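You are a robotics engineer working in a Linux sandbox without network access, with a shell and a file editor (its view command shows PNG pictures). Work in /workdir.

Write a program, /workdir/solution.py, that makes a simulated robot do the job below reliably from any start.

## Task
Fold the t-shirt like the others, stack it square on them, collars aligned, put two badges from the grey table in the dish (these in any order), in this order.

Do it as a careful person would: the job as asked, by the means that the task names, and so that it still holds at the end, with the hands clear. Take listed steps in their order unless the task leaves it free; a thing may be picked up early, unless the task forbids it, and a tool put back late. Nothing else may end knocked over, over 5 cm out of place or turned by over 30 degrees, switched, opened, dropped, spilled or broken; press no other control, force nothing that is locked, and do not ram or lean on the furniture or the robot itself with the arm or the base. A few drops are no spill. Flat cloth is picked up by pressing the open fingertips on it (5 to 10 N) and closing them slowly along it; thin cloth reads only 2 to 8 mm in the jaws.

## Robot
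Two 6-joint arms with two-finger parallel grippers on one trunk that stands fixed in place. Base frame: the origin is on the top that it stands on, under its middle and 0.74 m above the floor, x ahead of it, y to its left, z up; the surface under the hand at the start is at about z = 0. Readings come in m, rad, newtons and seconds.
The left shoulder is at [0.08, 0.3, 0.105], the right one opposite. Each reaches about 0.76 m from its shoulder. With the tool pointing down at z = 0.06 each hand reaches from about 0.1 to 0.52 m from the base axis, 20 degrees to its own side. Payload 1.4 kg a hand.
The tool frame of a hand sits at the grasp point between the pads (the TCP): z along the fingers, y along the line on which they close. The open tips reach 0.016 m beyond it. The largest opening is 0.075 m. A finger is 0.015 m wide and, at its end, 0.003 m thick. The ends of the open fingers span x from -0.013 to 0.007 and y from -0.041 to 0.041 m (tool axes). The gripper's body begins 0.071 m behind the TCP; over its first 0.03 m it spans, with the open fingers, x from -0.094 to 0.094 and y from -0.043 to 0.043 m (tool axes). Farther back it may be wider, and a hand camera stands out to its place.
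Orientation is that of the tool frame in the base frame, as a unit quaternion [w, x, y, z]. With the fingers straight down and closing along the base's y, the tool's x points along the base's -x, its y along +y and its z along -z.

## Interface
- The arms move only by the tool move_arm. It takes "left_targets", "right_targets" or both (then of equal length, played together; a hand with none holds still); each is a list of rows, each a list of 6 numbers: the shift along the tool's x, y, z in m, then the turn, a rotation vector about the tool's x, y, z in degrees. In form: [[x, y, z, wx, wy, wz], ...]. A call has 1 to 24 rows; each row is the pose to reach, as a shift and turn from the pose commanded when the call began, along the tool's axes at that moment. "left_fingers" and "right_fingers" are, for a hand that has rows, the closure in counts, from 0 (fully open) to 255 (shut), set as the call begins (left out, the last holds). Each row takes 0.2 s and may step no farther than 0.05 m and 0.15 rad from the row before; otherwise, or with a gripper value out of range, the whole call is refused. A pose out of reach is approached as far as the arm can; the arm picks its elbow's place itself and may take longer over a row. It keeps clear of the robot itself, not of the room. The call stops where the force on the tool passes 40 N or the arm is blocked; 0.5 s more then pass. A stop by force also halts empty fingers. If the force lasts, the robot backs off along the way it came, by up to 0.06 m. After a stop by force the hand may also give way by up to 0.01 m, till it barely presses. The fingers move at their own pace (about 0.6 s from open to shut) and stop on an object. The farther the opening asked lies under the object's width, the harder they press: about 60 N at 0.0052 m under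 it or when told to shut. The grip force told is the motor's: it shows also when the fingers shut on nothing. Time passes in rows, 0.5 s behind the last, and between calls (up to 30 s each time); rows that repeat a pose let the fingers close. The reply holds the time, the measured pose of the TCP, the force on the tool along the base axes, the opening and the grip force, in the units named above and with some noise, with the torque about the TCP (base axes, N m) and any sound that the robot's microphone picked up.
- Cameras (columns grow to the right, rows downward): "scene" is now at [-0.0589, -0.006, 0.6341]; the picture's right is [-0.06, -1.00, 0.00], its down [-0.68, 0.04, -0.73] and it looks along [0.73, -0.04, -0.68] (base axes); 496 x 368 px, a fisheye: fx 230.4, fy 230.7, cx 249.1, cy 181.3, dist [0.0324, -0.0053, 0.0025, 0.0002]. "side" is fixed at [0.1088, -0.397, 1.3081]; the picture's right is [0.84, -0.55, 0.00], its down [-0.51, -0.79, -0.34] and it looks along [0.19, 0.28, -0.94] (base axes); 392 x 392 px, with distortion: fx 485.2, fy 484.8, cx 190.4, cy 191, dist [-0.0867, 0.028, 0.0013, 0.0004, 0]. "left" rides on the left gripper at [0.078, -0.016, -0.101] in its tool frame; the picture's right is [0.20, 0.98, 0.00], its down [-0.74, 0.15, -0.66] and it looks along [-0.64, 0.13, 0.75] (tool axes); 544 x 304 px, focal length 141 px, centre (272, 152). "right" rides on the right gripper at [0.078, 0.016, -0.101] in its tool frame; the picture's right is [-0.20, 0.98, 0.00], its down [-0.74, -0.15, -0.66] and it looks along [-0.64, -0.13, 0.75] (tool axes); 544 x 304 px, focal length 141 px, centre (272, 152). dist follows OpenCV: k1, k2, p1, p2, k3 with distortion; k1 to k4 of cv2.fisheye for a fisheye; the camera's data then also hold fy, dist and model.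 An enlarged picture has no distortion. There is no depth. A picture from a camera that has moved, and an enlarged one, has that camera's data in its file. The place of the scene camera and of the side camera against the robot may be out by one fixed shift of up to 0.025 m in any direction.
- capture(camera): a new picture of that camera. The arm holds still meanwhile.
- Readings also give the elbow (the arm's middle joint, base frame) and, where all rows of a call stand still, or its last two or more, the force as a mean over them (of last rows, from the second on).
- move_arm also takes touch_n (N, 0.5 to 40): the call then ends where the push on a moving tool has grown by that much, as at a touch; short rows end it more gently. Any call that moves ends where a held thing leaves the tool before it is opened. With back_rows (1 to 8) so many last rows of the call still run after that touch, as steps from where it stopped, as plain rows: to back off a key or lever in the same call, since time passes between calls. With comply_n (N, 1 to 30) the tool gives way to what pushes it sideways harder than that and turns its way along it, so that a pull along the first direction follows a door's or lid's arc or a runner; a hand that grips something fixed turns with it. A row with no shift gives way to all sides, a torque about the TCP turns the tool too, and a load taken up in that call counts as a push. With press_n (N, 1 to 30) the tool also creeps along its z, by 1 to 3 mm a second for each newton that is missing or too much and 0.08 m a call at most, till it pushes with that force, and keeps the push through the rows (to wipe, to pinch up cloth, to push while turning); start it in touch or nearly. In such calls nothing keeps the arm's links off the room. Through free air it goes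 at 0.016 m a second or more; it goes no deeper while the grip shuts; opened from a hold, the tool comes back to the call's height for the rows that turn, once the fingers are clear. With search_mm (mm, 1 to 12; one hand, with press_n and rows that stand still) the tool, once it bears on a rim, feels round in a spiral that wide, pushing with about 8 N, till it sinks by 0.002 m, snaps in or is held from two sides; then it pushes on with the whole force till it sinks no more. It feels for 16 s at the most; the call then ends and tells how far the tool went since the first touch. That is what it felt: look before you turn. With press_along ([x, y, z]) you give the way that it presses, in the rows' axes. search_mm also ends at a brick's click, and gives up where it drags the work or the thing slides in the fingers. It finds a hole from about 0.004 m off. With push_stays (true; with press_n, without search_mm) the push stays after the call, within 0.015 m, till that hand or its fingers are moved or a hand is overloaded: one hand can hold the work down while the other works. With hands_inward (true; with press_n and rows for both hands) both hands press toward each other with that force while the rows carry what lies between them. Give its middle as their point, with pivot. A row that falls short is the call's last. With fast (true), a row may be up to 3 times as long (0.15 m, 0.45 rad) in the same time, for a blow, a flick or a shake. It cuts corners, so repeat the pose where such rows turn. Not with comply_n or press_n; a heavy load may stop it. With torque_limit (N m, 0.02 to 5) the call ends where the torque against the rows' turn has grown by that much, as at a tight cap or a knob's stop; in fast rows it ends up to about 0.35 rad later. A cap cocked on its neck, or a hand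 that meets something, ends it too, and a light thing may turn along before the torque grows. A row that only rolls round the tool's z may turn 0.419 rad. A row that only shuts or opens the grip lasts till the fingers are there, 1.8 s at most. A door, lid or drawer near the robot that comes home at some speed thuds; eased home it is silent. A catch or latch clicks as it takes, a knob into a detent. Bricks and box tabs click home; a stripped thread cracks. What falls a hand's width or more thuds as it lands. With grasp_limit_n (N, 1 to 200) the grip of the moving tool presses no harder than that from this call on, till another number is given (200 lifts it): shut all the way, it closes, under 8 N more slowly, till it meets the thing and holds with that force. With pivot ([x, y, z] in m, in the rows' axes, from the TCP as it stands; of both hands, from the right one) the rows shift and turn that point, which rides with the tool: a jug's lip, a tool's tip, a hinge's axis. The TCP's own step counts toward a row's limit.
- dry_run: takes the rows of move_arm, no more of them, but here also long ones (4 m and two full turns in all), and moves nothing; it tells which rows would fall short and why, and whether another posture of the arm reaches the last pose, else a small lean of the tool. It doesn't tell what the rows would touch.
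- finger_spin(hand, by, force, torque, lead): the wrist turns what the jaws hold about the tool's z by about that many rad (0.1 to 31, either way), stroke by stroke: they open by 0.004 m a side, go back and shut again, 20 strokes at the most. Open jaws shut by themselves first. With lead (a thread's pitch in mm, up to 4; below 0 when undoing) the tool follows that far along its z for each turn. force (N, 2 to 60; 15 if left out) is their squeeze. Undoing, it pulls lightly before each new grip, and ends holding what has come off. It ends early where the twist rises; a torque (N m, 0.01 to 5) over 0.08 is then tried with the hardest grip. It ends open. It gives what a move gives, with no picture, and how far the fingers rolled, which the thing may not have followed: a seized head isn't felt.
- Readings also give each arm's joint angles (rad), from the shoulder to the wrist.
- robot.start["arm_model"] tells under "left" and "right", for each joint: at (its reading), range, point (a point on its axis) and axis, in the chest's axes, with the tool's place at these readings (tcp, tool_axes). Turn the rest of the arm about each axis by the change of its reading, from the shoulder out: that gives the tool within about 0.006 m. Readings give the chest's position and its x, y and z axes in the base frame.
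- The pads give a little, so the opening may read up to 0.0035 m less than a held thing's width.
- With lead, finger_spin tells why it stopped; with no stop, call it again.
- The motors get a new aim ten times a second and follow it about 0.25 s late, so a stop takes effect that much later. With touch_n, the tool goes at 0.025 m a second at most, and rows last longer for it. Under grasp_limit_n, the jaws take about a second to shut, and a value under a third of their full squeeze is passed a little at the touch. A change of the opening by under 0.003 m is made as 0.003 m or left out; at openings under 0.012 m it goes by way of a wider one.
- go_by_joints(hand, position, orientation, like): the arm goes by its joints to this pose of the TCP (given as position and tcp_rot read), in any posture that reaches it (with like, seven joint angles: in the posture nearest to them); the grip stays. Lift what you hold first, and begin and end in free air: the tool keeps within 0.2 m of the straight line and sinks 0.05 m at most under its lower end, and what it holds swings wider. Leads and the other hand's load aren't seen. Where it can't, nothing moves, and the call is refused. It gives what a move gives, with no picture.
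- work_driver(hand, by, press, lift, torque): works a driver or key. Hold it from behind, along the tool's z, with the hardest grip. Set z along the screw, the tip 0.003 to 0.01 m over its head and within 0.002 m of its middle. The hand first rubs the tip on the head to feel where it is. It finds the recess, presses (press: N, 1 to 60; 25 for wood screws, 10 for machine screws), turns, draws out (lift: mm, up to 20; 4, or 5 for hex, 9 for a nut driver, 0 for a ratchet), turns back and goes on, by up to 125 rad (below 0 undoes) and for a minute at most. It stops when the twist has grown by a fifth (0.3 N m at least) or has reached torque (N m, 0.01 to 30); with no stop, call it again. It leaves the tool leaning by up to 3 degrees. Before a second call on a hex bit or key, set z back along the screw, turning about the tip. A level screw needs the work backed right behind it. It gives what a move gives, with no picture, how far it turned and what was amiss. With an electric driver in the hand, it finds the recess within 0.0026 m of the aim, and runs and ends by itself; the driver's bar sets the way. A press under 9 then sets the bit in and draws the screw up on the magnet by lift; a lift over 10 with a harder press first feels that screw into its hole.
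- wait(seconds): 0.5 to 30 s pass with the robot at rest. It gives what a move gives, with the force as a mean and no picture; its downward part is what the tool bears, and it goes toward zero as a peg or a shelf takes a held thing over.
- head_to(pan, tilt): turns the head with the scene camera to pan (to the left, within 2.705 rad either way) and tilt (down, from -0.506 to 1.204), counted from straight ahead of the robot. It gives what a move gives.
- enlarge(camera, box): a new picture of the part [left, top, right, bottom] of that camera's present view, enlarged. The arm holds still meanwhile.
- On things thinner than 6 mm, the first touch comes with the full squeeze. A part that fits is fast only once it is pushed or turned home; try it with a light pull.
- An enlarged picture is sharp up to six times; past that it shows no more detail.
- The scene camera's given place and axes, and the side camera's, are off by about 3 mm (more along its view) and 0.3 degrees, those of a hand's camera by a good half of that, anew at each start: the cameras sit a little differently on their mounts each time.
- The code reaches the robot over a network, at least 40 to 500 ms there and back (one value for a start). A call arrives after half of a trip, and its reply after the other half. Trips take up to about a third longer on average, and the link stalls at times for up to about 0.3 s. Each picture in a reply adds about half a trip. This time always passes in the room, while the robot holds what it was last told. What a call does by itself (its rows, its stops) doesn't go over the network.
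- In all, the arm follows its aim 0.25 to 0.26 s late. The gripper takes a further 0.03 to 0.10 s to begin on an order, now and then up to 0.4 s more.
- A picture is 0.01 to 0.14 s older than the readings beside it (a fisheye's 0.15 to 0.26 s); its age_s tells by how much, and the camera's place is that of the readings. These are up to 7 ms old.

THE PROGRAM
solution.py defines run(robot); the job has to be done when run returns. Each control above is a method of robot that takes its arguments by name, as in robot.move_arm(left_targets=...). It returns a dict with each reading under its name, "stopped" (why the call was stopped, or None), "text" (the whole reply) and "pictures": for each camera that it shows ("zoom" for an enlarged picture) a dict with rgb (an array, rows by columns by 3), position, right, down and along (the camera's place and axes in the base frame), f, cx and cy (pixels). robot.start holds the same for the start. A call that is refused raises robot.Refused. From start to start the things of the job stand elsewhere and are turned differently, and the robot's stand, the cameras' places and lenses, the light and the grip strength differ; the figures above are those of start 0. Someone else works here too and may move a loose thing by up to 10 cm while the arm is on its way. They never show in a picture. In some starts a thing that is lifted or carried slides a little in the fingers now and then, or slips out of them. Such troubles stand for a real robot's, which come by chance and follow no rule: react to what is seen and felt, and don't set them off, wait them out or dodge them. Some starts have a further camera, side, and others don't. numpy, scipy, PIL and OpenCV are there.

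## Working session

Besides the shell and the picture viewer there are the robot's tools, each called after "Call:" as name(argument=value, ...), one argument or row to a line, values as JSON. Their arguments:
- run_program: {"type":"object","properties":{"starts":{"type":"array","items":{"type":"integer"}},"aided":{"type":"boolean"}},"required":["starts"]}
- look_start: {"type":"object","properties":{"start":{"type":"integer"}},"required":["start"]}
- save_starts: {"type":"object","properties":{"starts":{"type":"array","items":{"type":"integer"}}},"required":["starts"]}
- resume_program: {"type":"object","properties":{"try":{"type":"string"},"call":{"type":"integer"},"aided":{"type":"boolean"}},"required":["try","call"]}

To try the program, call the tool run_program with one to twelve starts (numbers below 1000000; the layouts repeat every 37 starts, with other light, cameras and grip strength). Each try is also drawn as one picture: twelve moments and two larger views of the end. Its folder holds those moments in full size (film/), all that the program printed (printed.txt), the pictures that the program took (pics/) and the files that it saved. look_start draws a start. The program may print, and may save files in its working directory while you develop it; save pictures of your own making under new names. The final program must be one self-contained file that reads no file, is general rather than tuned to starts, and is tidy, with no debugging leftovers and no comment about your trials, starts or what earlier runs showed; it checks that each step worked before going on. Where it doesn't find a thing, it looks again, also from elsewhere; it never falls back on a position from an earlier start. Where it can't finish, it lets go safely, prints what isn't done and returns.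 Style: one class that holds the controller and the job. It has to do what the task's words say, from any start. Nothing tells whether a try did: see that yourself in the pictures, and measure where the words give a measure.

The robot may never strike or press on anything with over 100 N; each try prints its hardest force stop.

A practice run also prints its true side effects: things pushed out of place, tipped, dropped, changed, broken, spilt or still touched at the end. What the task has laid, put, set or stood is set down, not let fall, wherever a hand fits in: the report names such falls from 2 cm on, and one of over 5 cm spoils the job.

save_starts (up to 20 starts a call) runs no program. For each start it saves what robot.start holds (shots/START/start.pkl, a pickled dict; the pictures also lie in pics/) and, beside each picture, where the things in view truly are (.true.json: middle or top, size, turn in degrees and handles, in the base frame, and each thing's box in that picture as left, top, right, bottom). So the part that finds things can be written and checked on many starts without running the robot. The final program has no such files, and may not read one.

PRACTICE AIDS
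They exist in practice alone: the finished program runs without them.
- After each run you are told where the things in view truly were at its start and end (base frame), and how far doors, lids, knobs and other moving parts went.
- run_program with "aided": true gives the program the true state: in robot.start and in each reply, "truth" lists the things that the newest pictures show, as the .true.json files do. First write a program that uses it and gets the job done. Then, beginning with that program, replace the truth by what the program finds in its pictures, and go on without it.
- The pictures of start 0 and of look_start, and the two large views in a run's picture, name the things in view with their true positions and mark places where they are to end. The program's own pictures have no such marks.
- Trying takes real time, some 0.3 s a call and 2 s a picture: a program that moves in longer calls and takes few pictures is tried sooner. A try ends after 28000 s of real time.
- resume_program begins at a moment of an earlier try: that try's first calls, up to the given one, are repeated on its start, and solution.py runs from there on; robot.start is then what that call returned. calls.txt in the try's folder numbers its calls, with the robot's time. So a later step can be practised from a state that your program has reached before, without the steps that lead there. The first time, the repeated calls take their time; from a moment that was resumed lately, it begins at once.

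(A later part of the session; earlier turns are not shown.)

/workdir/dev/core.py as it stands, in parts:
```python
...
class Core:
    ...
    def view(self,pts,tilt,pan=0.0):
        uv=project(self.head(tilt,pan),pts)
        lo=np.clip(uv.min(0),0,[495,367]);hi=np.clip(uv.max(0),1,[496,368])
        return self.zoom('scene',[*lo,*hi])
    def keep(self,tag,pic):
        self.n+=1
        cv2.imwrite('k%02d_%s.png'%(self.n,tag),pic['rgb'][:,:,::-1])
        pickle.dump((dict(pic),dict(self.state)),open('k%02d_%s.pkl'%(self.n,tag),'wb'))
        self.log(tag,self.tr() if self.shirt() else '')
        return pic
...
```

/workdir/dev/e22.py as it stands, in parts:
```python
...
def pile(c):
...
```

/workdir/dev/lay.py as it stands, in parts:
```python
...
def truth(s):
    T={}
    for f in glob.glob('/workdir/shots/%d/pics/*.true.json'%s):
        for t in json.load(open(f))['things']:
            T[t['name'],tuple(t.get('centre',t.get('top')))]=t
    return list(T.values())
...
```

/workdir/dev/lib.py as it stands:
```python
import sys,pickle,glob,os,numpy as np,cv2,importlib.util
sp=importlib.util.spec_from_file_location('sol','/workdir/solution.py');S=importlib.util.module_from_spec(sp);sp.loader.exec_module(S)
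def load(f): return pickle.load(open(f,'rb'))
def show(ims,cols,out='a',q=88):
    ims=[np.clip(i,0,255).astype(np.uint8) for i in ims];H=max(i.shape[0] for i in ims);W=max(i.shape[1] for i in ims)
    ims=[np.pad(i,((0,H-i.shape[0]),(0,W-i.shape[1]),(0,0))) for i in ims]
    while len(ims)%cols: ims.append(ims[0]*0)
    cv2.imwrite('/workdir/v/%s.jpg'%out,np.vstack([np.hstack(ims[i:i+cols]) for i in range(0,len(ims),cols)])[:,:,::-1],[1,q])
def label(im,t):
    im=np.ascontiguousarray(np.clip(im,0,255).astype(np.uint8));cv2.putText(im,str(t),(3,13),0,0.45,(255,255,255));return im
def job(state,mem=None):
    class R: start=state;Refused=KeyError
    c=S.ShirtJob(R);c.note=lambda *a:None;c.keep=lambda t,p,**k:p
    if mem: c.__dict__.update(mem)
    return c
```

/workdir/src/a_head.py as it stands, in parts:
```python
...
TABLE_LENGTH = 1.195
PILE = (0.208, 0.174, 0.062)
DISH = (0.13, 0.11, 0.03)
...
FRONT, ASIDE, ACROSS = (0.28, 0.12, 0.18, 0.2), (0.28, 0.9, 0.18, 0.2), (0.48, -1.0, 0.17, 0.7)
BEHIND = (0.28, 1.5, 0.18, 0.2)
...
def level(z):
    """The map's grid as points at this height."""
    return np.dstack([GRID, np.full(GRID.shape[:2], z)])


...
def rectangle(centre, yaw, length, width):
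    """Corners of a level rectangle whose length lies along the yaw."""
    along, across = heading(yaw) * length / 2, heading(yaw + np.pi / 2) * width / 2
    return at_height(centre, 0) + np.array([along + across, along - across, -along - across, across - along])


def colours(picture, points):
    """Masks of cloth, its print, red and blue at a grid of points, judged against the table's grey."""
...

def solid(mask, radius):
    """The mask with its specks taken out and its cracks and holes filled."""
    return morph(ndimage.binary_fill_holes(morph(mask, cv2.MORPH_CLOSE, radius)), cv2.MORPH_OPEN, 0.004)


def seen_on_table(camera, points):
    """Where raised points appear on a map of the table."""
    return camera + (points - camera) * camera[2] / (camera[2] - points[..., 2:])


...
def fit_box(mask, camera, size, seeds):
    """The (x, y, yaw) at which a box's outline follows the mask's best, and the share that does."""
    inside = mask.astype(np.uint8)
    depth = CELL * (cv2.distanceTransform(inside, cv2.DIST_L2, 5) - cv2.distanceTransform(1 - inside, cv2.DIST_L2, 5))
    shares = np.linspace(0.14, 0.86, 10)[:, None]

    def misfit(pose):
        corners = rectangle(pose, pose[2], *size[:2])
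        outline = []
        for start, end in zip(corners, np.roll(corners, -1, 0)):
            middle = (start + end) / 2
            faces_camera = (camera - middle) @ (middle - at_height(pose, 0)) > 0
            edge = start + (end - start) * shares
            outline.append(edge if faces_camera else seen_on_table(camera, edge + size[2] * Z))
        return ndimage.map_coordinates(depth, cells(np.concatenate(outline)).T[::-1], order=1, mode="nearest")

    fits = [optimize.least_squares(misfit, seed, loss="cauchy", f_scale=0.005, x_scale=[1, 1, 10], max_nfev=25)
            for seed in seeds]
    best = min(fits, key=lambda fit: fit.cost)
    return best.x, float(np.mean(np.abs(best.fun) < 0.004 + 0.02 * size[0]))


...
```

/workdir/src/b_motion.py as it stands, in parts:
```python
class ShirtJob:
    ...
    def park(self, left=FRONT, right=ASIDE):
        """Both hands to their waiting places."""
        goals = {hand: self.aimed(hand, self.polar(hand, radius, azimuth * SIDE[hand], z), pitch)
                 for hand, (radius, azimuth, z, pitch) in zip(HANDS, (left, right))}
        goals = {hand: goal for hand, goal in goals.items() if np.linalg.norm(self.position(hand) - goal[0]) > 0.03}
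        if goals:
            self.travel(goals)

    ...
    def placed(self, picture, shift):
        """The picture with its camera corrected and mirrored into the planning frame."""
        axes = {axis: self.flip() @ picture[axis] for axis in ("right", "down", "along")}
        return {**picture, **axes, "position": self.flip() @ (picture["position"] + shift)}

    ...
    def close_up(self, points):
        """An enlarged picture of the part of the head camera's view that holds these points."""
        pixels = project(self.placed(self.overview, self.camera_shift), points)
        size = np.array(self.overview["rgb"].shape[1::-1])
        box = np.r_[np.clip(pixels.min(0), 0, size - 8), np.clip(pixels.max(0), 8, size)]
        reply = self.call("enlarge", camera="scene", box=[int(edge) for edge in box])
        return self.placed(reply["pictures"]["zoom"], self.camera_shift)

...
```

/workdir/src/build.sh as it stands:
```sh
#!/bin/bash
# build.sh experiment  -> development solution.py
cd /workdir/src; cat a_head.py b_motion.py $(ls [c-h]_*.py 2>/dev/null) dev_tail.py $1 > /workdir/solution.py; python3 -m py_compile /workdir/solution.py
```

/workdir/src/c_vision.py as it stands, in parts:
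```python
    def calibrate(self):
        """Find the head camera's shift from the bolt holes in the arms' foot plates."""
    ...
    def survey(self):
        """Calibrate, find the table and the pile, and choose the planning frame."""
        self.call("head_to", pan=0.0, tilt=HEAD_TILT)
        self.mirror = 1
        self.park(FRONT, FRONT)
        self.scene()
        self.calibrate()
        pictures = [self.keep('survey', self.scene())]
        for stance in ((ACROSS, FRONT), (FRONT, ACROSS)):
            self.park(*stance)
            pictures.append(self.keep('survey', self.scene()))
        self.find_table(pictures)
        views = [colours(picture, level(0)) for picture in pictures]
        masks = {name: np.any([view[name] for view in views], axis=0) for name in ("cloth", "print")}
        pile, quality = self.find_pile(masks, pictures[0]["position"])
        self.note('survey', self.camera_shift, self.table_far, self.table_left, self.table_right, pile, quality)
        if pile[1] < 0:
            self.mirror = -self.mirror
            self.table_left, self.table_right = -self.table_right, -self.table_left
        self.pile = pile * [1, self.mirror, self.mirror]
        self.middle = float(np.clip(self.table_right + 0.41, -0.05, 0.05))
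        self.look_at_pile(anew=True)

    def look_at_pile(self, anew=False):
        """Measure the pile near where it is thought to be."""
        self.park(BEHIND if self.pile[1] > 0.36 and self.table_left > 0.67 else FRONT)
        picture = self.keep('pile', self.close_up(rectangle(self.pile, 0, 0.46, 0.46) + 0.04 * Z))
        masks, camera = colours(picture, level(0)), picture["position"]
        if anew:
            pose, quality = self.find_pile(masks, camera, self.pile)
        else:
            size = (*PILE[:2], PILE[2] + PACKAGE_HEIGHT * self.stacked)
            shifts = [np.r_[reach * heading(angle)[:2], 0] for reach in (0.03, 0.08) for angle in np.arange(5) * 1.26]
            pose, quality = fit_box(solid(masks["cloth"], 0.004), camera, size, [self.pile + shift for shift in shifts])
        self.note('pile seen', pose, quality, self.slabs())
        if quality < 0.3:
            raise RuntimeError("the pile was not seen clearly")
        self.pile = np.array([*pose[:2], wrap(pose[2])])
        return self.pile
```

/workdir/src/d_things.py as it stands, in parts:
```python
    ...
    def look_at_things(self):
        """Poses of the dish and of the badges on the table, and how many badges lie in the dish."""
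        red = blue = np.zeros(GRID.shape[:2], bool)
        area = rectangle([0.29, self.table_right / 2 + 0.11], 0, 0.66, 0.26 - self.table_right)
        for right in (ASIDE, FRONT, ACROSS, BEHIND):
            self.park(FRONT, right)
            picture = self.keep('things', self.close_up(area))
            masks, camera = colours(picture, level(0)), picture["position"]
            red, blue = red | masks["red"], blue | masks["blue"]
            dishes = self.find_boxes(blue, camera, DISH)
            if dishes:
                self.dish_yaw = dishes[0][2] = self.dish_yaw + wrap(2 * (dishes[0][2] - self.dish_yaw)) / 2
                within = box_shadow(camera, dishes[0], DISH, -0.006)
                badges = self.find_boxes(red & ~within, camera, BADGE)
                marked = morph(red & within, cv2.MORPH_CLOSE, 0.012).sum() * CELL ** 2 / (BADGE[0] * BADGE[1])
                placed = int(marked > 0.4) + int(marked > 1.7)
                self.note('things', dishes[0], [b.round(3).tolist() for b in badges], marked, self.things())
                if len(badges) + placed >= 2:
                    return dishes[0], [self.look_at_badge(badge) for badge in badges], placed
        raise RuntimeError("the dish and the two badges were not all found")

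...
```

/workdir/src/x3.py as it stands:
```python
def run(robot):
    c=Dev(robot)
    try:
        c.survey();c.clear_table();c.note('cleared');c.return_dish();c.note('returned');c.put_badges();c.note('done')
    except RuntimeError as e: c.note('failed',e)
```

View /workdir/v/a.jpg

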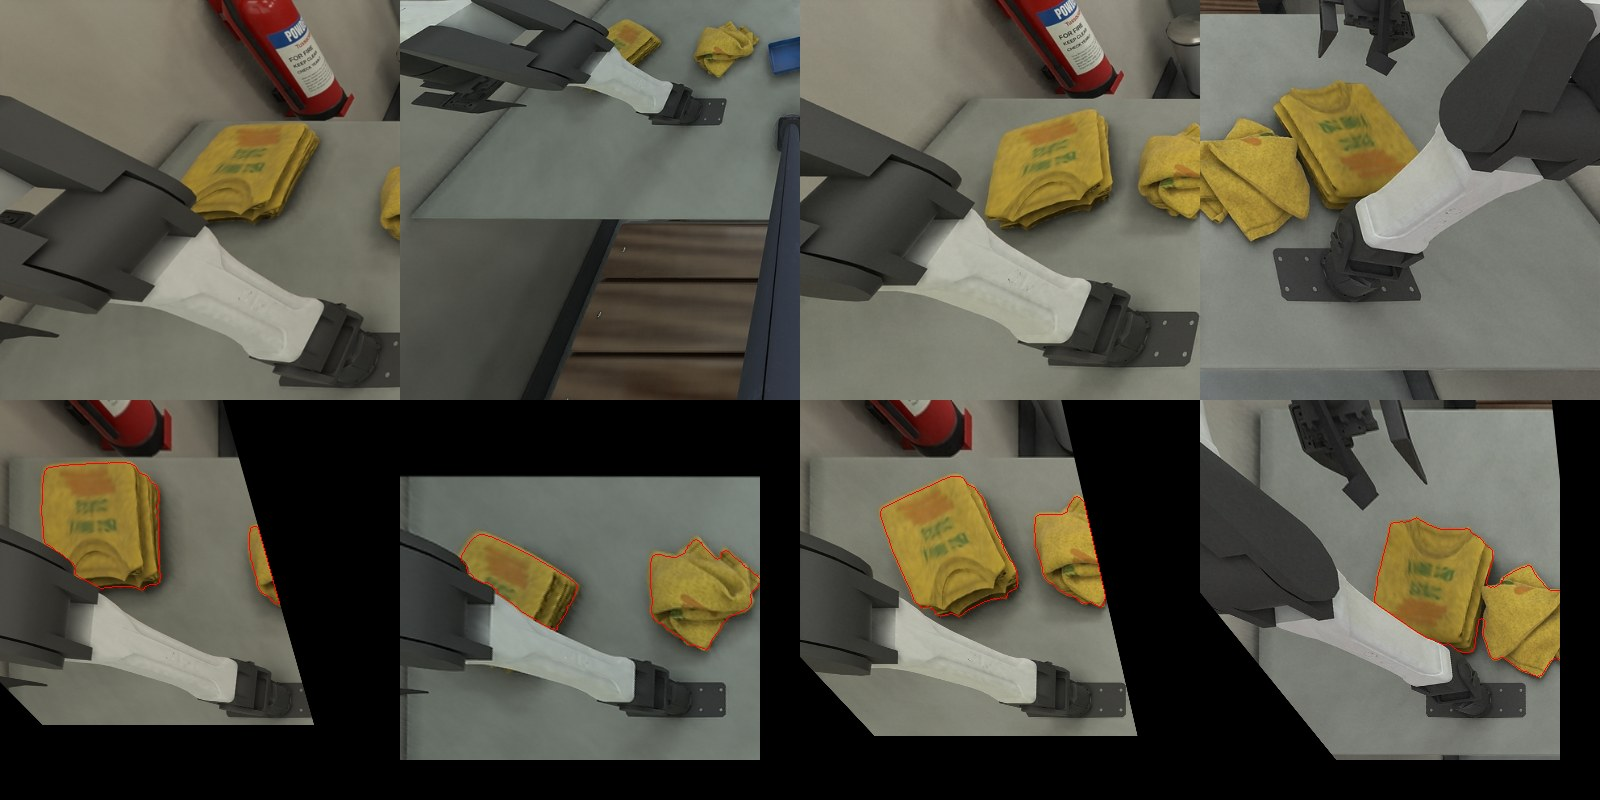

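```bash
cd /workdir; cat > dev/t_pile.py <<'EOF'
import sys,itertools;sys.path.insert(0,'/workdir/dev')
from lib import *
from lay import truth
D=[]
for d in sorted(glob.glob('runs/029_*')+glob.glob('runs/039_*')):
    s=int(d.split('start')[1]);T=[t for t in truth(s) if t['name'].startswith('folded')];tp=np.mean([[*t['centre'][:2],np.radians(t['yaw']-90)] for t in T],0)
    K=[load(f) for f in sorted(glob.glob(d+'/k*.pkl'))[:6]]
    if '029' in d:
        c=job(K[0][1]);it=iter([K[1][0],K[2][0]]);c.close_up=lambda p:next(it);c.calibrate();P=[c.placed(K[i][0],c.camera_shift) for i in (0,4,5)]
    else: P=[k[0] for k in K[:3]]
    m=S.solid(np.any([S.colours(p,S.level(0))['cloth'] for p in P],0),0.004);D.append((s,m,P[0]['position'],tp))
    if '039' in d and s in(13,7,3):
        D.append((s,S.solid(S.colours(K[3][0],S.level(0))['cloth'],0.004),K[3][0]['position'],tp))
for size in [(0.208,0.174,0.062),(0.208,0.174,0.052),(0.212,0.178,0.045),(0.204,0.17,0.055),(0.208,0.168,0.055),(0.2,0.168,0.06),(0.212,0.174,0.05),(0.206,0.174,0.045)]:
    E=[];Q=[]
    for s,m,cam,tp in D:
        p,q=S.fit_box(m,cam,size,[tp+[0,0,a] for a in(-0.3,0,0.3)]);E.append((p-tp)*[1,np.sign(tp[1]),np.sign(tp[1])]);Q.append(q)
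    E=np.array(E);print(size,E.mean(0).round(3),E.std(0).round(3),np.abs(E).max(0).round(3),np.mean(Q).round(2),np.min(Q))
EOF
python3 dev/t_pile.py
```

```text
(0.208, 0.174, 0.062) [-0.004 -0.006 -0.018] [0.005 0.003 0.102] [0.015 0.012 0.247] 0.57 0.4
(0.208, 0.174, 0.052) [0.003 0.003 0.033] [0.005 0.003 0.03 ] [0.009 0.008 0.08 ] 0.76 0.475
(0.212, 0.178, 0.045) [0.007 0.007 0.02 ] [0.005 0.003 0.023] [0.012 0.011 0.074] 0.87 0.675
(0.204, 0.17, 0.055) [0.002 0.002 0.023] [0.005 0.003 0.031] [0.01  0.006 0.08 ] 0.8 0.5
(0.208, 0.168, 0.055) [0.001 0.002 0.02 ] [0.005 0.003 0.023] [0.009 0.006 0.073] 0.78 0.6
(0.2, 0.168, 0.06) [-0.    -0.002  0.003] [0.006 0.003 0.061] [0.012 0.008 0.135] 0.75 0.525
(0.212, 0.174, 0.05) [0.003 0.005 0.023] [0.005 0.003 0.026] [0.009 0.009 0.077] 0.79 0.625
(0.206, 0.174, 0.045) [0.009 0.008 0.015] [0.005 0.003 0.01 ] [0.014 0.012 0.032] 0.96 0.725
```

```bash
cd /workdir; python3 - <<'EOF'
p='/workdir/src/a_head.py';s=open(p).read()
s=s.replace("outline.append(edge if faces_camera else seen_on_table(camera, edge + size[2] * Z))","outline.append(seen_on_table(camera, edge + (rounding if faces_camera else size[2] - rounding) * Z))")
s=s.replace("    shares = np.linspace(0.14, 0.86, 10)[:, None]\n","    shares = np.linspace(0.14, 0.86, 10)[:, None]\n    rounding = 0.009 * (size[2] > DISH[2])\n")
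open(p,'w').write(s)
p='/workdir/dev/t_pile.py';s=open(p).read()
a=s.index("for size in [");b=s.index("\n",a)
s=s[:a]+"for size in [(0.208,0.174,0.062),(0.204,0.172,0.062),(0.2,0.172,0.062),(0.204,0.176,0.06),(0.2,0.17,0.064)]:"+s[b:]
open(p,'w').write(s)
EOF
src/build.sh x3.py; python3 dev/t_pile.py
```

```text
(0.208, 0.174, 0.062) [0.001 0.001 0.017] [0.005 0.002 0.012] [0.01  0.005 0.041] 0.9 0.7
(0.204, 0.172, 0.062) [0.003 0.001 0.011] [0.005 0.002 0.011] [0.009 0.006 0.033] 0.95 0.725
(0.2, 0.172, 0.062) [0.004 0.001 0.012] [0.005 0.002 0.014] [0.01  0.006 0.027] 0.94 0.75
(0.204, 0.176, 0.06) [0.004 0.002 0.015] [0.005 0.002 0.013] [0.009 0.006 0.041] 0.95 0.75
(0.2, 0.17, 0.064) [0.003 0.    0.013] [0.005 0.002 0.015] [0.01  0.005 0.033] 0.95 0.725
```

```bash
cd /workdir; python3 - <<'EOF'
p='/workdir/src/a_head.py';s=open(p).read()
s=s.replace("PILE = (0.208, 0.174, 0.062)","PILE = (0.206, 0.173, 0.062)")
open(p,'w').write(s)
p='/workdir/src/d_things.py';s=open(p).read()
s=s.replace("marked > 1.7","marked > 1.45")
open(p,'w').write(s)
p='/workdir/src/c_vision.py';s=open(p).read()
a=s.index("        self.park(BEHIND if self.pile");b=s.index("        if anew:")
s=s[:a]+'''        views = []
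        for left in [BEHIND if self.pile[1] > 0.38 else FRONT] + [ACROSS] * int(self.pile[1] > 0.33):
            self.park(left if left != BEHIND or self.table_left > 0.67 else FRONT)
            picture = self.keep('pile', self.close_up(rectangle(self.pile, 0, 0.42, 0.42) + 0.04 * Z))
            views.append(colours(picture, level(0)))
        masks, camera = united(views), picture["position"]
'''+s[b:]
s=s.replace('''        views = [colours(picture, level(0)) for picture in pictures]
        masks = {name: np.any([view[name] for view in views], axis=0) for name in ("cloth", "print")}
''','''        masks = united([colours(picture, level(0)) for picture in pictures])
''')
open(p,'w').write(s)
p='/workdir/src/a_head.py';s=open(p).read()
s=s.replace("def solid(",'''def united(views):
    return {name: np.any([view[name] for view in views], axis=0) for name in views[0]}


def solid(''')
open(p,'w').write(s)
EOF
ls runs/025_start34 runs/009_start34 | head -60; grep -n "def keep" -A6 dev/core.py; grep -n "def look_table" -A6 dev/*.py | head -20
```

```text
runs/009_start34:
calls.txt
film
film.png
k01_ss.pkl
k01_ss.png
k02_laid.pkl
k02_laid.png
k03_free.pkl
k03_free.png
k04_side.pkl
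k04_side.png
k05_L.pkl
k05_L.png
k06_R.pkl
k06_R.png
log.txt
pics
printed.txt
solution.py

runs/025_start34:
calls.txt
film
film.png
k01_s.pkl
k01_s.png
k02_L.pkl
k02_L.png
k03_R.pkl
k03_R.png
k04_laid.pkl
k04_laid.png
k05_o.pkl
k05_o.png
k06_side.pkl
k06_side.png
k07_side.pkl
k07_side.png
k08_over.pkl
k08_over.png
k09_half.pkl
k09_half.png
log.txt
pics
printed.txt
solution.py
178:    def keep(self,tag,pic):
179-        self.n+=1
180-        cv2.imwrite('k%02d_%s.png'%(self.n,tag),pic['rgb'][:,:,::-1])
181-        pickle.dump((dict(pic),dict(self.state)),open('k%02d_%s.pkl'%(self.n,tag),'wb'))
182-        self.log(tag,self.tr() if self.shirt() else '')
183-        return pic
184-    def look_air(self,tag,yc=0.0):
dev/core.py:186:    def look_table(self,tag,yc=0.0):
dev/core.py-187-        return self.keep(tag,self.view([[x,yc+y,0] for y in(-0.33,0.33) for x in (0.08,0.62)],1.0))
dev/core.py-188-    def own(self): return np.array(self.shirt()['own_corners'])
dev/core.py-189-    def held(self,*hs):
dev/core.py-190-        for h in hs:
dev/core.py-191-            if self.gap(h)<0.0003: raise StopIteration('empty '+h)
dev/core.py-192-    def pinch2(self,pts,opening=0.035,force=6,z0=0.09,mode='press',table=0.0):
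```

```bash
cd /workdir; ls src dev runs | head -150; wc -l src/*.py; cat src/build.sh
```

```text
dev:
cal.py
core.py
e1.py
e10.py
e11.py
e12.py
e13.py
e14.py
e15.py
e16.py
e17.py
e18.py
e19.py
e2.py
e20.py
e21.py
e22.py
e3.py
e4.py
e5.py
e6.py
e7.py
e8.py
e9.py
edges.py
geo.py
heap.py
lay.py
lib.py
m.py
mont.py
mont2.py
o.py
reach.py
summ.py
summ2.py
t2.py
t_ik.py
t_pile.py
t_plan.py
t_plan2.py
t_rigid.py
x11.py
x15.py
x9.py

runs:
002_start1
004_start12
005_start12
007_start110
007_start147
007_start36
007_start73
008_start12
008_start20
008_start33
008_start34
008_start6
008_start9
009_start34
010_start34
011_start34
012_start34
013_start34
014_start34
015_start34
016_start34
017_start34
018_start34
019_start34
020_start34
021_start34
022_start34
023_start34
024_start34
025_start34
026_start34
027_start34
028_start0
028_start14
028_start23
028_start28
029_start0
029_start1
029_start13
029_start18
029_start2
029_start21
029_start25
029_start27
029_start30
029_start31
029_start36
029_start9
030_start34
031_start34
032_start34
033_start34
034_start29
035_start34
036_start34
037_start34
038_start13
038_start25
038_start7
038_start9
039_start13
039_start22
039_start25
039_start3
039_start7

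src:
a_head.py
b_motion.py
build.sh
c_vision.py
d_things.py
dev_tail.py
e_pile.py
f_cloth.py
x1.py
x2.py
x3.py
x_survey.py
  218 src/a_head.py
  245 src/b_motion.py
  114 src/c_vision.py
  172 src/d_things.py
   32 src/dev_tail.py
  118 src/e_pile.py
   95 src/f_cloth.py
    8 src/x1.py
   18 src/x2.py
    5 src/x3.py
   19 src/x_survey.py
 1044 total
#!/bin/bash
# build.sh experiment  -> development solution.py
cd /workdir/src; cat a_head.py b_motion.py $(ls [c-h]_*.py 2>/dev/null) dev_tail.py $1 > /workdir/solution.py; python3 -m py_compile /workdir/solution.py
```

```bash
cd /workdir; cat src/a_head.py src/b_motion.py
```

```text
"""Fold a t-shirt, stack it on the pile of folded ones and put two badges in the dish.

All planning is done in a frame in which the pile lies on the robot's left; where it lies on
the right, readings, pictures and commands are mirrored on their way in and out.
"""
import itertools

import cv2
import numpy as np
from scipy import ndimage, optimize
from scipy.spatial.transform import Rotation

HANDS = ("left", "right")
OTHER = {"left": "right", "right": "left"}
SIDE = {"left": 1.0, "right": -1.0}
X, Y, Z = np.eye(3)
DOWN = np.diag([-1.0, 1.0, -1.0])

# The arms: joint ranges without the fixed joint, and the fingers' widest opening.
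JOINT_LOW = np.array([-2.5, -1.536, 0.035, -1.536, 0.035, -2.059])
JOINT_HIGH = np.array([2.5, 2.059, 3.054, 1.536, 3.107, 2.059])
FULL_OPENING = 0.075
# Balls (x, y, z in the tool's axes, radius) round the camera, the gripper's body and the wrist.
HAND_BULK = np.array([[0.078, 0, -0.101, 0.03], [-0.05, 0, -0.09, 0.044], [-0.044, 0, -0.1665, 0.04],
                      [-0.044, 0, -0.24, 0.065]])
ROW_TIME = 0.2

# Pictures are redrawn as maps of the table on this grid of x (rows) and y (columns).
CELL = 0.002
MAP_X = np.arange(0.70, -0.12, -CELL)
MAP_Y = np.arange(0.85, -0.85, -CELL)
GRID = np.stack(np.meshgrid(MAP_X, MAP_Y, indexing="ij"), -1)
HEAD_TILT = 0.85
PLATE_HOLES = (0.06, 0.229)    # middle of the four bolt holes at the inner end of an arm's foot plate

# Length, width and height of the rigid things.
TABLE_LENGTH = 1.195
PILE = (0.206, 0.173, 0.062)
DISH = (0.13, 0.11, 0.03)
BADGE = (0.054, 0.034, 0.016)

# Where the hands wait (radius, azimuth, height, pitch), to leave other parts of the table in view.
FRONT, ASIDE, ACROSS = (0.28, 0.12, 0.18, 0.2), (0.28, 0.9, 0.18, 0.2), (0.48, -1.0, 0.17, 0.7)
BEHIND = (0.28, 1.5, 0.18, 0.2)
WORK_WIDTH = 0.58               # of the strip of table that unfolding the shirt takes
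PILE_MARGIN = 0.011             # by how much the pile's bulk passes the outline that it shows
PACKAGE_HEIGHT = 0.022          # of the folded shirt
TIPS = 0.024                    # height of the TCP when the open fingertips are about to touch
#CONSTANTS


def unit(vector):
    vector = np.asarray(vector, float)
    return vector / max(np.linalg.norm(vector), 1e-9)


def wrap(angle):
    return (angle + np.pi) % (2 * np.pi) - np.pi


def about(axis, angle):
    """Rotation matrix (or matrices) about an axis."""
    return Rotation.from_rotvec(np.multiply.outer(angle, unit(axis))).as_matrix()


def heading(angle):
    return np.array([np.cos(angle), np.sin(angle), 0.0])


def bearing(vector):
    return np.arctan2(vector[1], vector[0])


def at_height(point, z):
    return np.array([point[0], point[1], z], float)


def distance(a, b):
    """Distance between two points, seen from above."""
    return float(np.hypot(a[0] - b[0], a[1] - b[1]))


def compose(pose, step):
    """Poses (x, y, yaw) reached by steps that are told in the poses' own frames."""
    cos, sin = np.cos(pose[..., 2]), np.sin(pose[..., 2])
    return np.stack([pose[..., 0] + cos * step[..., 0] - sin * step[..., 1],
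                     pose[..., 1] + sin * step[..., 0] + cos * step[..., 1], pose[..., 2] + step[..., 2]], -1)


def project(picture, points):
    """Pixel coordinates of points in a pinhole or fisheye picture."""
    rays = np.asarray(points, float) - picture["position"]
    x, y, z = (rays @ picture[axis] for axis in ("right", "down", "along"))
    if picture.get("model") == "fisheye":
        radius = np.maximum(np.hypot(x, y), 1e-9)
        angle = np.arctan2(radius, z)
        scale = angle * np.polyval([*picture["dist"][3::-1], 1.0], angle ** 2) / radius
    else:
        scale = 1 / np.maximum(z, 1e-3)
    return np.stack([x * scale * picture["f"] + picture["cx"],
                     y * scale * picture.get("fy", picture["f"]) + picture["cy"]], -1)


def sample(picture, points):
    """The picture's colours at a grid of points; black where it does not show them."""
    pixels = project(picture, points).astype(np.float32) - 0.5
    return cv2.remap(picture["rgb"], pixels[..., 0], pixels[..., 1], cv2.INTER_LINEAR).astype(np.float32)


def level(z):
    """The map's grid as points at this height."""
    return np.dstack([GRID, np.full(GRID.shape[:2], z)])


def cells(points):
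    """Map coordinates (column, row) of points."""
    points = np.asarray(points, float)
    return np.stack([MAP_Y[0] - points[..., 1], MAP_X[0] - points[..., 0]], -1) / CELL


def filled(points):
    """Map mask of the convex hull of points."""
    mask = np.zeros(GRID.shape[:2], np.uint8)
    cv2.fillConvexPoly(mask, cv2.convexHull(np.round(cells(points)).astype(np.int32)), 1)
    return mask > 0


def disc(radius):
    size = 2 * int(round(radius / CELL)) + 1
    return cv2.getStructuringElement(cv2.MORPH_ELLIPSE, (size, size))


def morph(mask, operation, radius):
    return cv2.morphologyEx(mask.astype(np.uint8), operation, disc(radius)) > 0


def blobs(mask):
    """The connected parts of a mask, largest first."""
    count, labels, stats, _ = cv2.connectedComponentsWithStats(mask.astype(np.uint8))
    return [labels == 1 + k for k in np.argsort(-stats[1:, cv2.CC_STAT_AREA])[:min(count - 1, 12)]]


def rectangle(centre, yaw, length, width):
    """Corners of a level rectangle whose length lies along the yaw."""
    along, across = heading(yaw) * length / 2, heading(yaw + np.pi / 2) * width / 2
    return at_height(centre, 0) + np.array([along + across, along - across, -along - across, across - along])


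def colours(picture, points):
    """Masks of cloth, its print, red and blue at a grid of points, judged against the table's grey."""
    rgb = sample(picture, points)
    plain = (rgb.min(-1) > 0.7 * rgb.max(-1)) & (rgb.min(-1) > 45)
    grey = np.median(rgb[plain], axis=0) if plain.sum() > 100 else np.full(3, 120.0)
    red, green, blue = np.moveaxis((rgb + 4) / (grey + 4), -1, 0)
    cloth = (blue < 0.6 * green) & (green > 0.2)
    return {"cloth": cloth,
            "print": cloth & (red > 0.35) & ((green < 0.7 * red) | (green > 0.98 * red)),
            "red": (red > 1.22 * green) & (red > 1.22 * blue) & (blue > 0.75 * green) & (red > 0.5),
            "blue": (blue > 1.4 * red) & (blue > 1.15 * green) & (blue > 0.2)}


def united(views):
    return {name: np.any([view[name] for view in views], axis=0) for name in views[0]}


def solid(mask, radius):
    """The mask with its specks taken out and its cracks and holes filled."""
    return morph(ndimage.binary_fill_holes(morph(mask, cv2.MORPH_CLOSE, radius)), cv2.MORPH_OPEN, 0.004)


def seen_on_table(camera, points):
    """Where raised points appear on a map of the table."""
    return camera + (points - camera) * camera[2] / (camera[2] - points[..., 2:])


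def box_shadow(camera, pose, size, margin=0.0):
    """Map mask of what a box at (x, y, yaw) covers, seen from the camera."""
    corners = rectangle(pose, pose[2], size[0] + 2 * margin, size[1] + 2 * margin)
    return filled(np.r_[corners, seen_on_table(camera, corners + size[2] * Z)])


def fit_box(mask, camera, size, seeds):
    """The (x, y, yaw) at which a box's outline follows the mask's best, and the share that does."""
    inside = mask.astype(np.uint8)
    depth = CELL * (cv2.distanceTransform(inside, cv2.DIST_L2, 5) - cv2.distanceTransform(1 - inside, cv2.DIST_L2, 5))
    shares = np.linspace(0.14, 0.86, 10)[:, None]
    rounding = 0.009 * (size[2] > DISH[2])

    def misfit(pose):
        corners = rectangle(pose, pose[2], *size[:2])
        outline = []
        for start, end in zip(corners, np.roll(corners, -1, 0)):
            middle = (start + end) / 2
            faces_camera = (camera - middle) @ (middle - at_height(pose, 0)) > 0
            edge = start + (end - start) * shares
            outline.append(seen_on_table(camera, edge + (rounding if faces_camera else size[2] - rounding) * Z))
        return ndimage.map_coordinates(depth, cells(np.concatenate(outline)).T[::-1], order=1, mode="nearest")

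    fits = [optimize.least_squares(misfit, seed, loss="cauchy", f_scale=0.005, x_scale=[1, 1, 10], max_nfev=25)
            for seed in seeds]
    best = min(fits, key=lambda fit: fit.cost)
    return best.x, float(np.mean(np.abs(best.fun) < 0.004 + 0.02 * size[0]))


def edge_strength(rgb, ignored):
    """For each row of a strip of the map, how strongly a straight edge runs across most of it."""
    smooth = np.log(cv2.blur(rgb, (9, 3)) + 10)
    steps = np.where(ignored[2:-2, :, None], np.nan, smooth[4:] - smooth[:-4])
    steps[:, 0] = 0
    tint = steps[..., 2] - steps[..., 0]
    return np.pad(np.abs(np.nanmedian(steps.mean(-1), axis=1)) + 3 * np.abs(np.nanmedian(tint, axis=1)), 2)


def seeds_at(camera, spot, size):
    """First guesses at the pose of a box whose middle shows at this spot of the map."""
    middle = camera[:2] + (spot - camera[:2]) * (1 - size[2] / 2 / camera[2])
    return [np.r_[middle, yaw] for yaw in np.arange(4) * np.pi / 4]


class ShirtJob:
    """Controller and job. A step that fails raises RuntimeError, and is then tried afresh."""

    def __init__(self, robot):
        self.robot = robot
        self.state = dict(robot.start)
        self.mirror = 1
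        self.camera_shift = np.zeros(3)
        self.overview = None
        self.table_far = self.table_left = self.table_right = None
        self.middle = 0.0           # y of the line along which the shirt is laid out
        self.pile = None            # (x, y, yaw) of the pile as last seen
        self.pile_home = None       # where the pile lay before it was moved
        self.dish_home = None       # where the dish stood before it was moved
        self.dish_yaw = 0.0         # followed from look to look, as the dish's two ends are alike
        self.stacked = False

    # ---------------------------------------------------------------- readings and kinematics

    def call(self, control, **arguments):
        try:
            reply = getattr(self.robot, control)(**arguments)
        except self.robot.Refused as refusal:
            raise RuntimeError(f"{control} was refused: {refusal}") from refusal
        self.state.update(reply)
        return reply

    def real(self, hand):
        return hand if self.mirror > 0 else OTHER[hand]

    def flip(self):
        return np.diag([1.0, self.mirror, 1.0])

    def position(self, hand):
        return self.flip() @ self.state[self.real(hand) + "_position"]

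    def rotation(self, hand):
        w, x, y, z = self.state[self.real(hand) + "_tcp_rot"]
        return self.flip() @ Rotation.from_quat([x, y, z, w]).as_matrix() @ self.flip()

    def pose(self, hand):
        return self.position(hand), self.rotation(hand)

    def gap(self, hand):
        return self.state[self.real(hand) + "_finger_gap"]

    @staticmethod
    def base(hand):
        return np.array([0.06, 0.3 * SIDE[hand], 0.0])

    def azimuth(self, hand, point):
        return bearing(point - self.base(hand))

    def polar(self, hand, radius, azimuth, z):
        return self.base(hand) + radius * heading(azimuth) + z * Z

    def joints(self, hand, point, rotation):
        """Joint angles for tool poses, and how far they stay from the arm's limits."""
        wrist = point - rotation @ [0.044, 0.0, 0.1665] - self.base(hand)
        radius = np.hypot(wrist[..., 0], wrist[..., 1])
        azimuth = np.arctan2(wrist[..., 1], wrist[..., 0])
        local = about(Z, -azimuth) @ rotation
        pitch = np.arctan2(local[..., 0, 2], -local[..., 2, 2])
        out = radius - 0.02 - 0.0738 * np.sin(pitch)
        up = wrist[..., 2] - 0.105 + 0.0738 * np.cos(pitch)
        upper, fore = 0.264, 0.2523
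        cosine = (out ** 2 + up ** 2 - upper ** 2 - fore ** 2) / (2 * upper * fore)
        bend = np.arccos(np.clip(cosine, -1, 1))
        shoulder = np.arctan2(out, up) - np.arctan2(fore * np.sin(bend), upper + fore * np.cos(bend))
        elbow = bend + 0.2403
        axis = local[..., 0, :] * np.cos(pitch)[..., None] + local[..., 2, :] * np.sin(pitch)[..., None]
        angles = np.stack([azimuth, shoulder, elbow, np.pi - pitch - shoulder - elbow,
                           np.pi / 2 + np.arcsin(np.clip(local[..., 1, 2], -1, 1)),
                           np.arctan2(axis[..., 1], -axis[..., 0])], -1)
        margin = np.minimum(angles - JOINT_LOW, JOINT_HIGH - angles).min(-1)
        margin = np.minimum(margin, np.where(cosine < 1, bend - 0.3, -cosine))
        return angles, np.minimum(margin, 5 * (radius - 0.05))

    def wrist_radius(self, hand, point, rotation):
        return distance(point - rotation @ [0.044, 0.0, 0.1665], self.base(hand))

    def wall_gap(self, hand, point, rotation):
        """How far the hand, its camera and the elbow stay from a wall behind the table's left end."""
        if hand == "right" or self.table_left is None:
            return 1.0
        azimuth, shoulder = self.joints(hand, point, rotation)[0][:2]
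        elbow = self.polar(hand, 0.02 + 0.264 * np.sin(shoulder), azimuth, 0)
        parts = (point + HAND_BULK[:, :3] @ rotation.T)[:, 1] + HAND_BULK[:, 3]
        return self.table_left + 0.008 - max(parts.max(), elbow[1] + 0.06)

    def reachable(self, hand, point, rotation):
        """The pose, tilted in the arm's plane by as little as brings it within reach."""
        point = np.array(point, float)
        tilts = np.arange(-0.8, 2.0, 0.02)
        choices = about(heading(self.azimuth(hand, point) - np.pi / 2), tilts) @ rotation
        margin = self.joints(hand, point, choices)[1]
        return point, choices[np.argmin(np.where(margin > 0.06, np.abs(tilts), 10 - margin))]

    def aimed(self, hand, point, pitch=0.0, lean=0.0, roll=0.0):
        """A pose told by the tool's angles against the arm's plane."""
        point = np.array(point, float)
        wrist = Rotation.from_euler("YXZ", [-pitch, lean, roll]).as_matrix()
        return self.reachable(hand, point, about(Z, self.azimuth(hand, point)) @ wrist @ DOWN)

    def wrist_angles(self, hand, point, rotation):
        local = about(Z, -self.azimuth(hand, point)) @ rotation @ DOWN
        return Rotation.from_matrix(local).as_euler("YXZ") * [-1, 1, 1]

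    def gripping(self, hand, point, closing, along=-Z, camera=None):
        """A pose told by the fingers' direction and the line on which they close."""
        point, along = np.array(point, float), unit(along)
        closing = unit(closing - along * (closing @ along))
        choices = [np.c_[np.cross(way, along), way, along] for way in (closing, -closing)]
        if camera is None:
            camera = self.base(hand) - at_height(point, 0)
        return self.reachable(hand, point, max(choices, key=lambda rotation: rotation[:, 0] @ camera))

    # ---------------------------------------------------------------- motion

    def rows(self, paths, speed):
        """Paths of poses, one for each moving hand, cut into rows that are played together."""
        most_turn = 0.28 if speed > 0.24 else 0.135
        rows = {hand: [self.pose(hand)] for hand in paths}

        def turn(start, end):
            return Rotation.from_matrix(end[1] @ start[1].T).as_rotvec()

        def between(start, end, share):
            rotation = Rotation.from_rotvec(turn(start, end) * share).as_matrix() @ start[1]
            return start[0] + (end[0] - start[0]) * share, rotation

        def shares(starts, ends):
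            count = max(max(np.linalg.norm(ends[hand][0] - starts[hand][0]) / (speed * ROW_TIME),
                            np.linalg.norm(turn(starts[hand], ends[hand])) / most_turn) for hand in paths)
            count = max(1, int(np.ceil(count - 0.03)))
            return np.arange(1, count + 1) / count

        for goals in zip(*paths.values()):
            starts = {hand: rows[hand][-1] for hand in paths}
            goals = {hand: self.reachable(hand, *goal) for hand, goal in zip(paths, goals)}
            for share in shares(starts, goals):
                last = {hand: rows[hand][-1] for hand in paths}
                step = {hand: self.reachable(hand, *between(starts[hand], goals[hand], share)) for hand in paths}
                for part in shares(last, step):
                    for hand in paths:
                        rows[hand].append(between(last[hand], step[hand], part))
        return {hand: poses[1:] for hand, poses in rows.items()}

    def targets(self, start, poses):
        """Poses as the shifts and turns that the robot takes, counted from a starting pose."""
        origin, axes = start
        signs = np.array([1, self.mirror, 1, self.mirror, 1, self.mirror])
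        return [(signs * np.r_[axes.T @ (point - origin),
                               Rotation.from_matrix(axes.T @ rotation).as_rotvec(degrees=True)]).tolist()
                for point, rotation in poses]

    def fingers(self, hands, opening):
        if opening is None:
            return {}
        return {self.real(hand) + "_fingers": int(255 * (1 - opening / FULL_OPENING)) for hand in hands}

    def move(self, paths, speed=0.2, opening=None, **options):
        """Play the paths and check that the hands got there."""
        rows = self.rows(paths, speed)
        for hand in paths:
            if min(self.wall_gap(hand, *pose) for pose in rows[hand]) < min(self.wall_gap(hand, *self.pose(hand)), 0) - 0.005:
                raise RuntimeError("the arm would come too near the wall")
        starts = {hand: self.pose(hand) for hand in paths}
        options.update(self.fingers(paths, opening), fast=speed > 0.24)
        for first in range(0, len(rows[next(iter(paths))]), 24):
            for hand in paths:
                batch = rows[hand][first:first + 24]
                options[self.real(hand) + "_targets"] = self.targets(starts[hand], batch)
                starts[hand] = batch[-1]
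            stopped = self.call("move_arm", **options)["stopped"]
            if stopped:
                self.note('stop', *[self.info(hand) for hand in paths])
                raise RuntimeError(f"the arm stopped: {stopped}")
            if any(np.linalg.norm(self.position(hand) - starts[hand][0]) > 0.03 for hand in paths):
                self.note('short', self.state['text'][-400:])
                raise RuntimeError("the arm fell short")

    def stay(self, hands, count, opening=None, **options):
        """Rows that stand still, for the fingers to move or the tool to press."""
        options.update({self.real(hand) + "_targets": [[0.0] * 6] * count for hand in hands})
        return self.call("move_arm", **options, **self.fingers(hands, opening))

    def feasible(self, paths):
        """Whether the arms can follow these paths without meeting the robot itself."""
        if any(self.joints(hand, *pose)[1] < 0.03 or self.wall_gap(hand, *pose) < 0
               for hand in paths for pose in paths[hand]):
            return False
        rows = {self.real(hand) + "_targets": self.targets(self.pose(hand), paths[hand]) for hand in paths}
        return "fall short" not in self.call("dry_run", **rows)["text"]

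    def route(self, hand, goal, start=None, height=0.13):
        """A way to a pose: up to a safe height, round the arm's base, and down."""
        start = start or self.pose(hand)
        ends = [np.r_[distance(point, self.base(hand)), self.azimuth(hand, point), max(point[2], height),
                      self.wrist_angles(hand, point, rotation)] for point, rotation in (start, goal)]
        path = [self.reachable(hand, at_height(start[0], ends[0][2]), start[1])]
        for share in (0.25, 0.5, 0.75):
            radius, azimuth, z, *angles = ends[0] + (ends[1] - ends[0]) * share
            path.append(self.aimed(hand, self.polar(hand, max(radius, 0.24), azimuth, z), *angles))
        return path + [self.reachable(hand, at_height(goal[0], ends[1][2]), goal[1]), goal]

    def travel(self, goals, speed=0.4, opening=None, height=0.13):
        self.move({hand: self.route(hand, goal, height=height) for hand, goal in goals.items()}, speed, opening)

    def shifted(self, hand, shift, pose=None):
        point, rotation = pose or self.pose(hand)
        return self.reachable(hand, point + shift, rotation)

    def park(self, left=FRONT, right=ASIDE):
        """Both hands to their waiting places."""
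        goals = {hand: self.aimed(hand, self.polar(hand, radius, azimuth * SIDE[hand], z), pitch)
                 for hand, (radius, azimuth, z, pitch) in zip(HANDS, (left, right))}
        goals = {hand: goal for hand, goal in goals.items() if np.linalg.norm(self.position(hand) - goal[0]) > 0.03}
        if goals:
            self.travel(goals)

    # ---------------------------------------------------------------- pictures

    def placed(self, picture, shift):
        """The picture with its camera corrected and mirrored into the planning frame."""
        axes = {axis: self.flip() @ picture[axis] for axis in ("right", "down", "along")}
        return {**picture, **axes, "position": self.flip() @ (picture["position"] + shift)}

    def scene(self):
        """The head camera's whole view."""
        self.overview = self.call("capture", camera="scene")["pictures"]["scene"]
        return self.placed(self.overview, self.camera_shift)

    def close_up(self, points):
        """An enlarged picture of the part of the head camera's view that holds these points."""
        pixels = project(self.placed(self.overview, self.camera_shift), points)
        size = np.array(self.overview["rgb"].shape[1::-1])
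        box = np.r_[np.clip(pixels.min(0), 0, size - 8), np.clip(pixels.max(0), 8, size)]
        reply = self.call("enlarge", camera="scene", box=[int(edge) for edge in box])
        return self.placed(reply["pictures"]["zoom"], self.camera_shift)

    def hand_view(self, hand):
        name = self.real(hand)
        return self.placed(self.call("capture", camera=name)["pictures"][name], 0.0)
```

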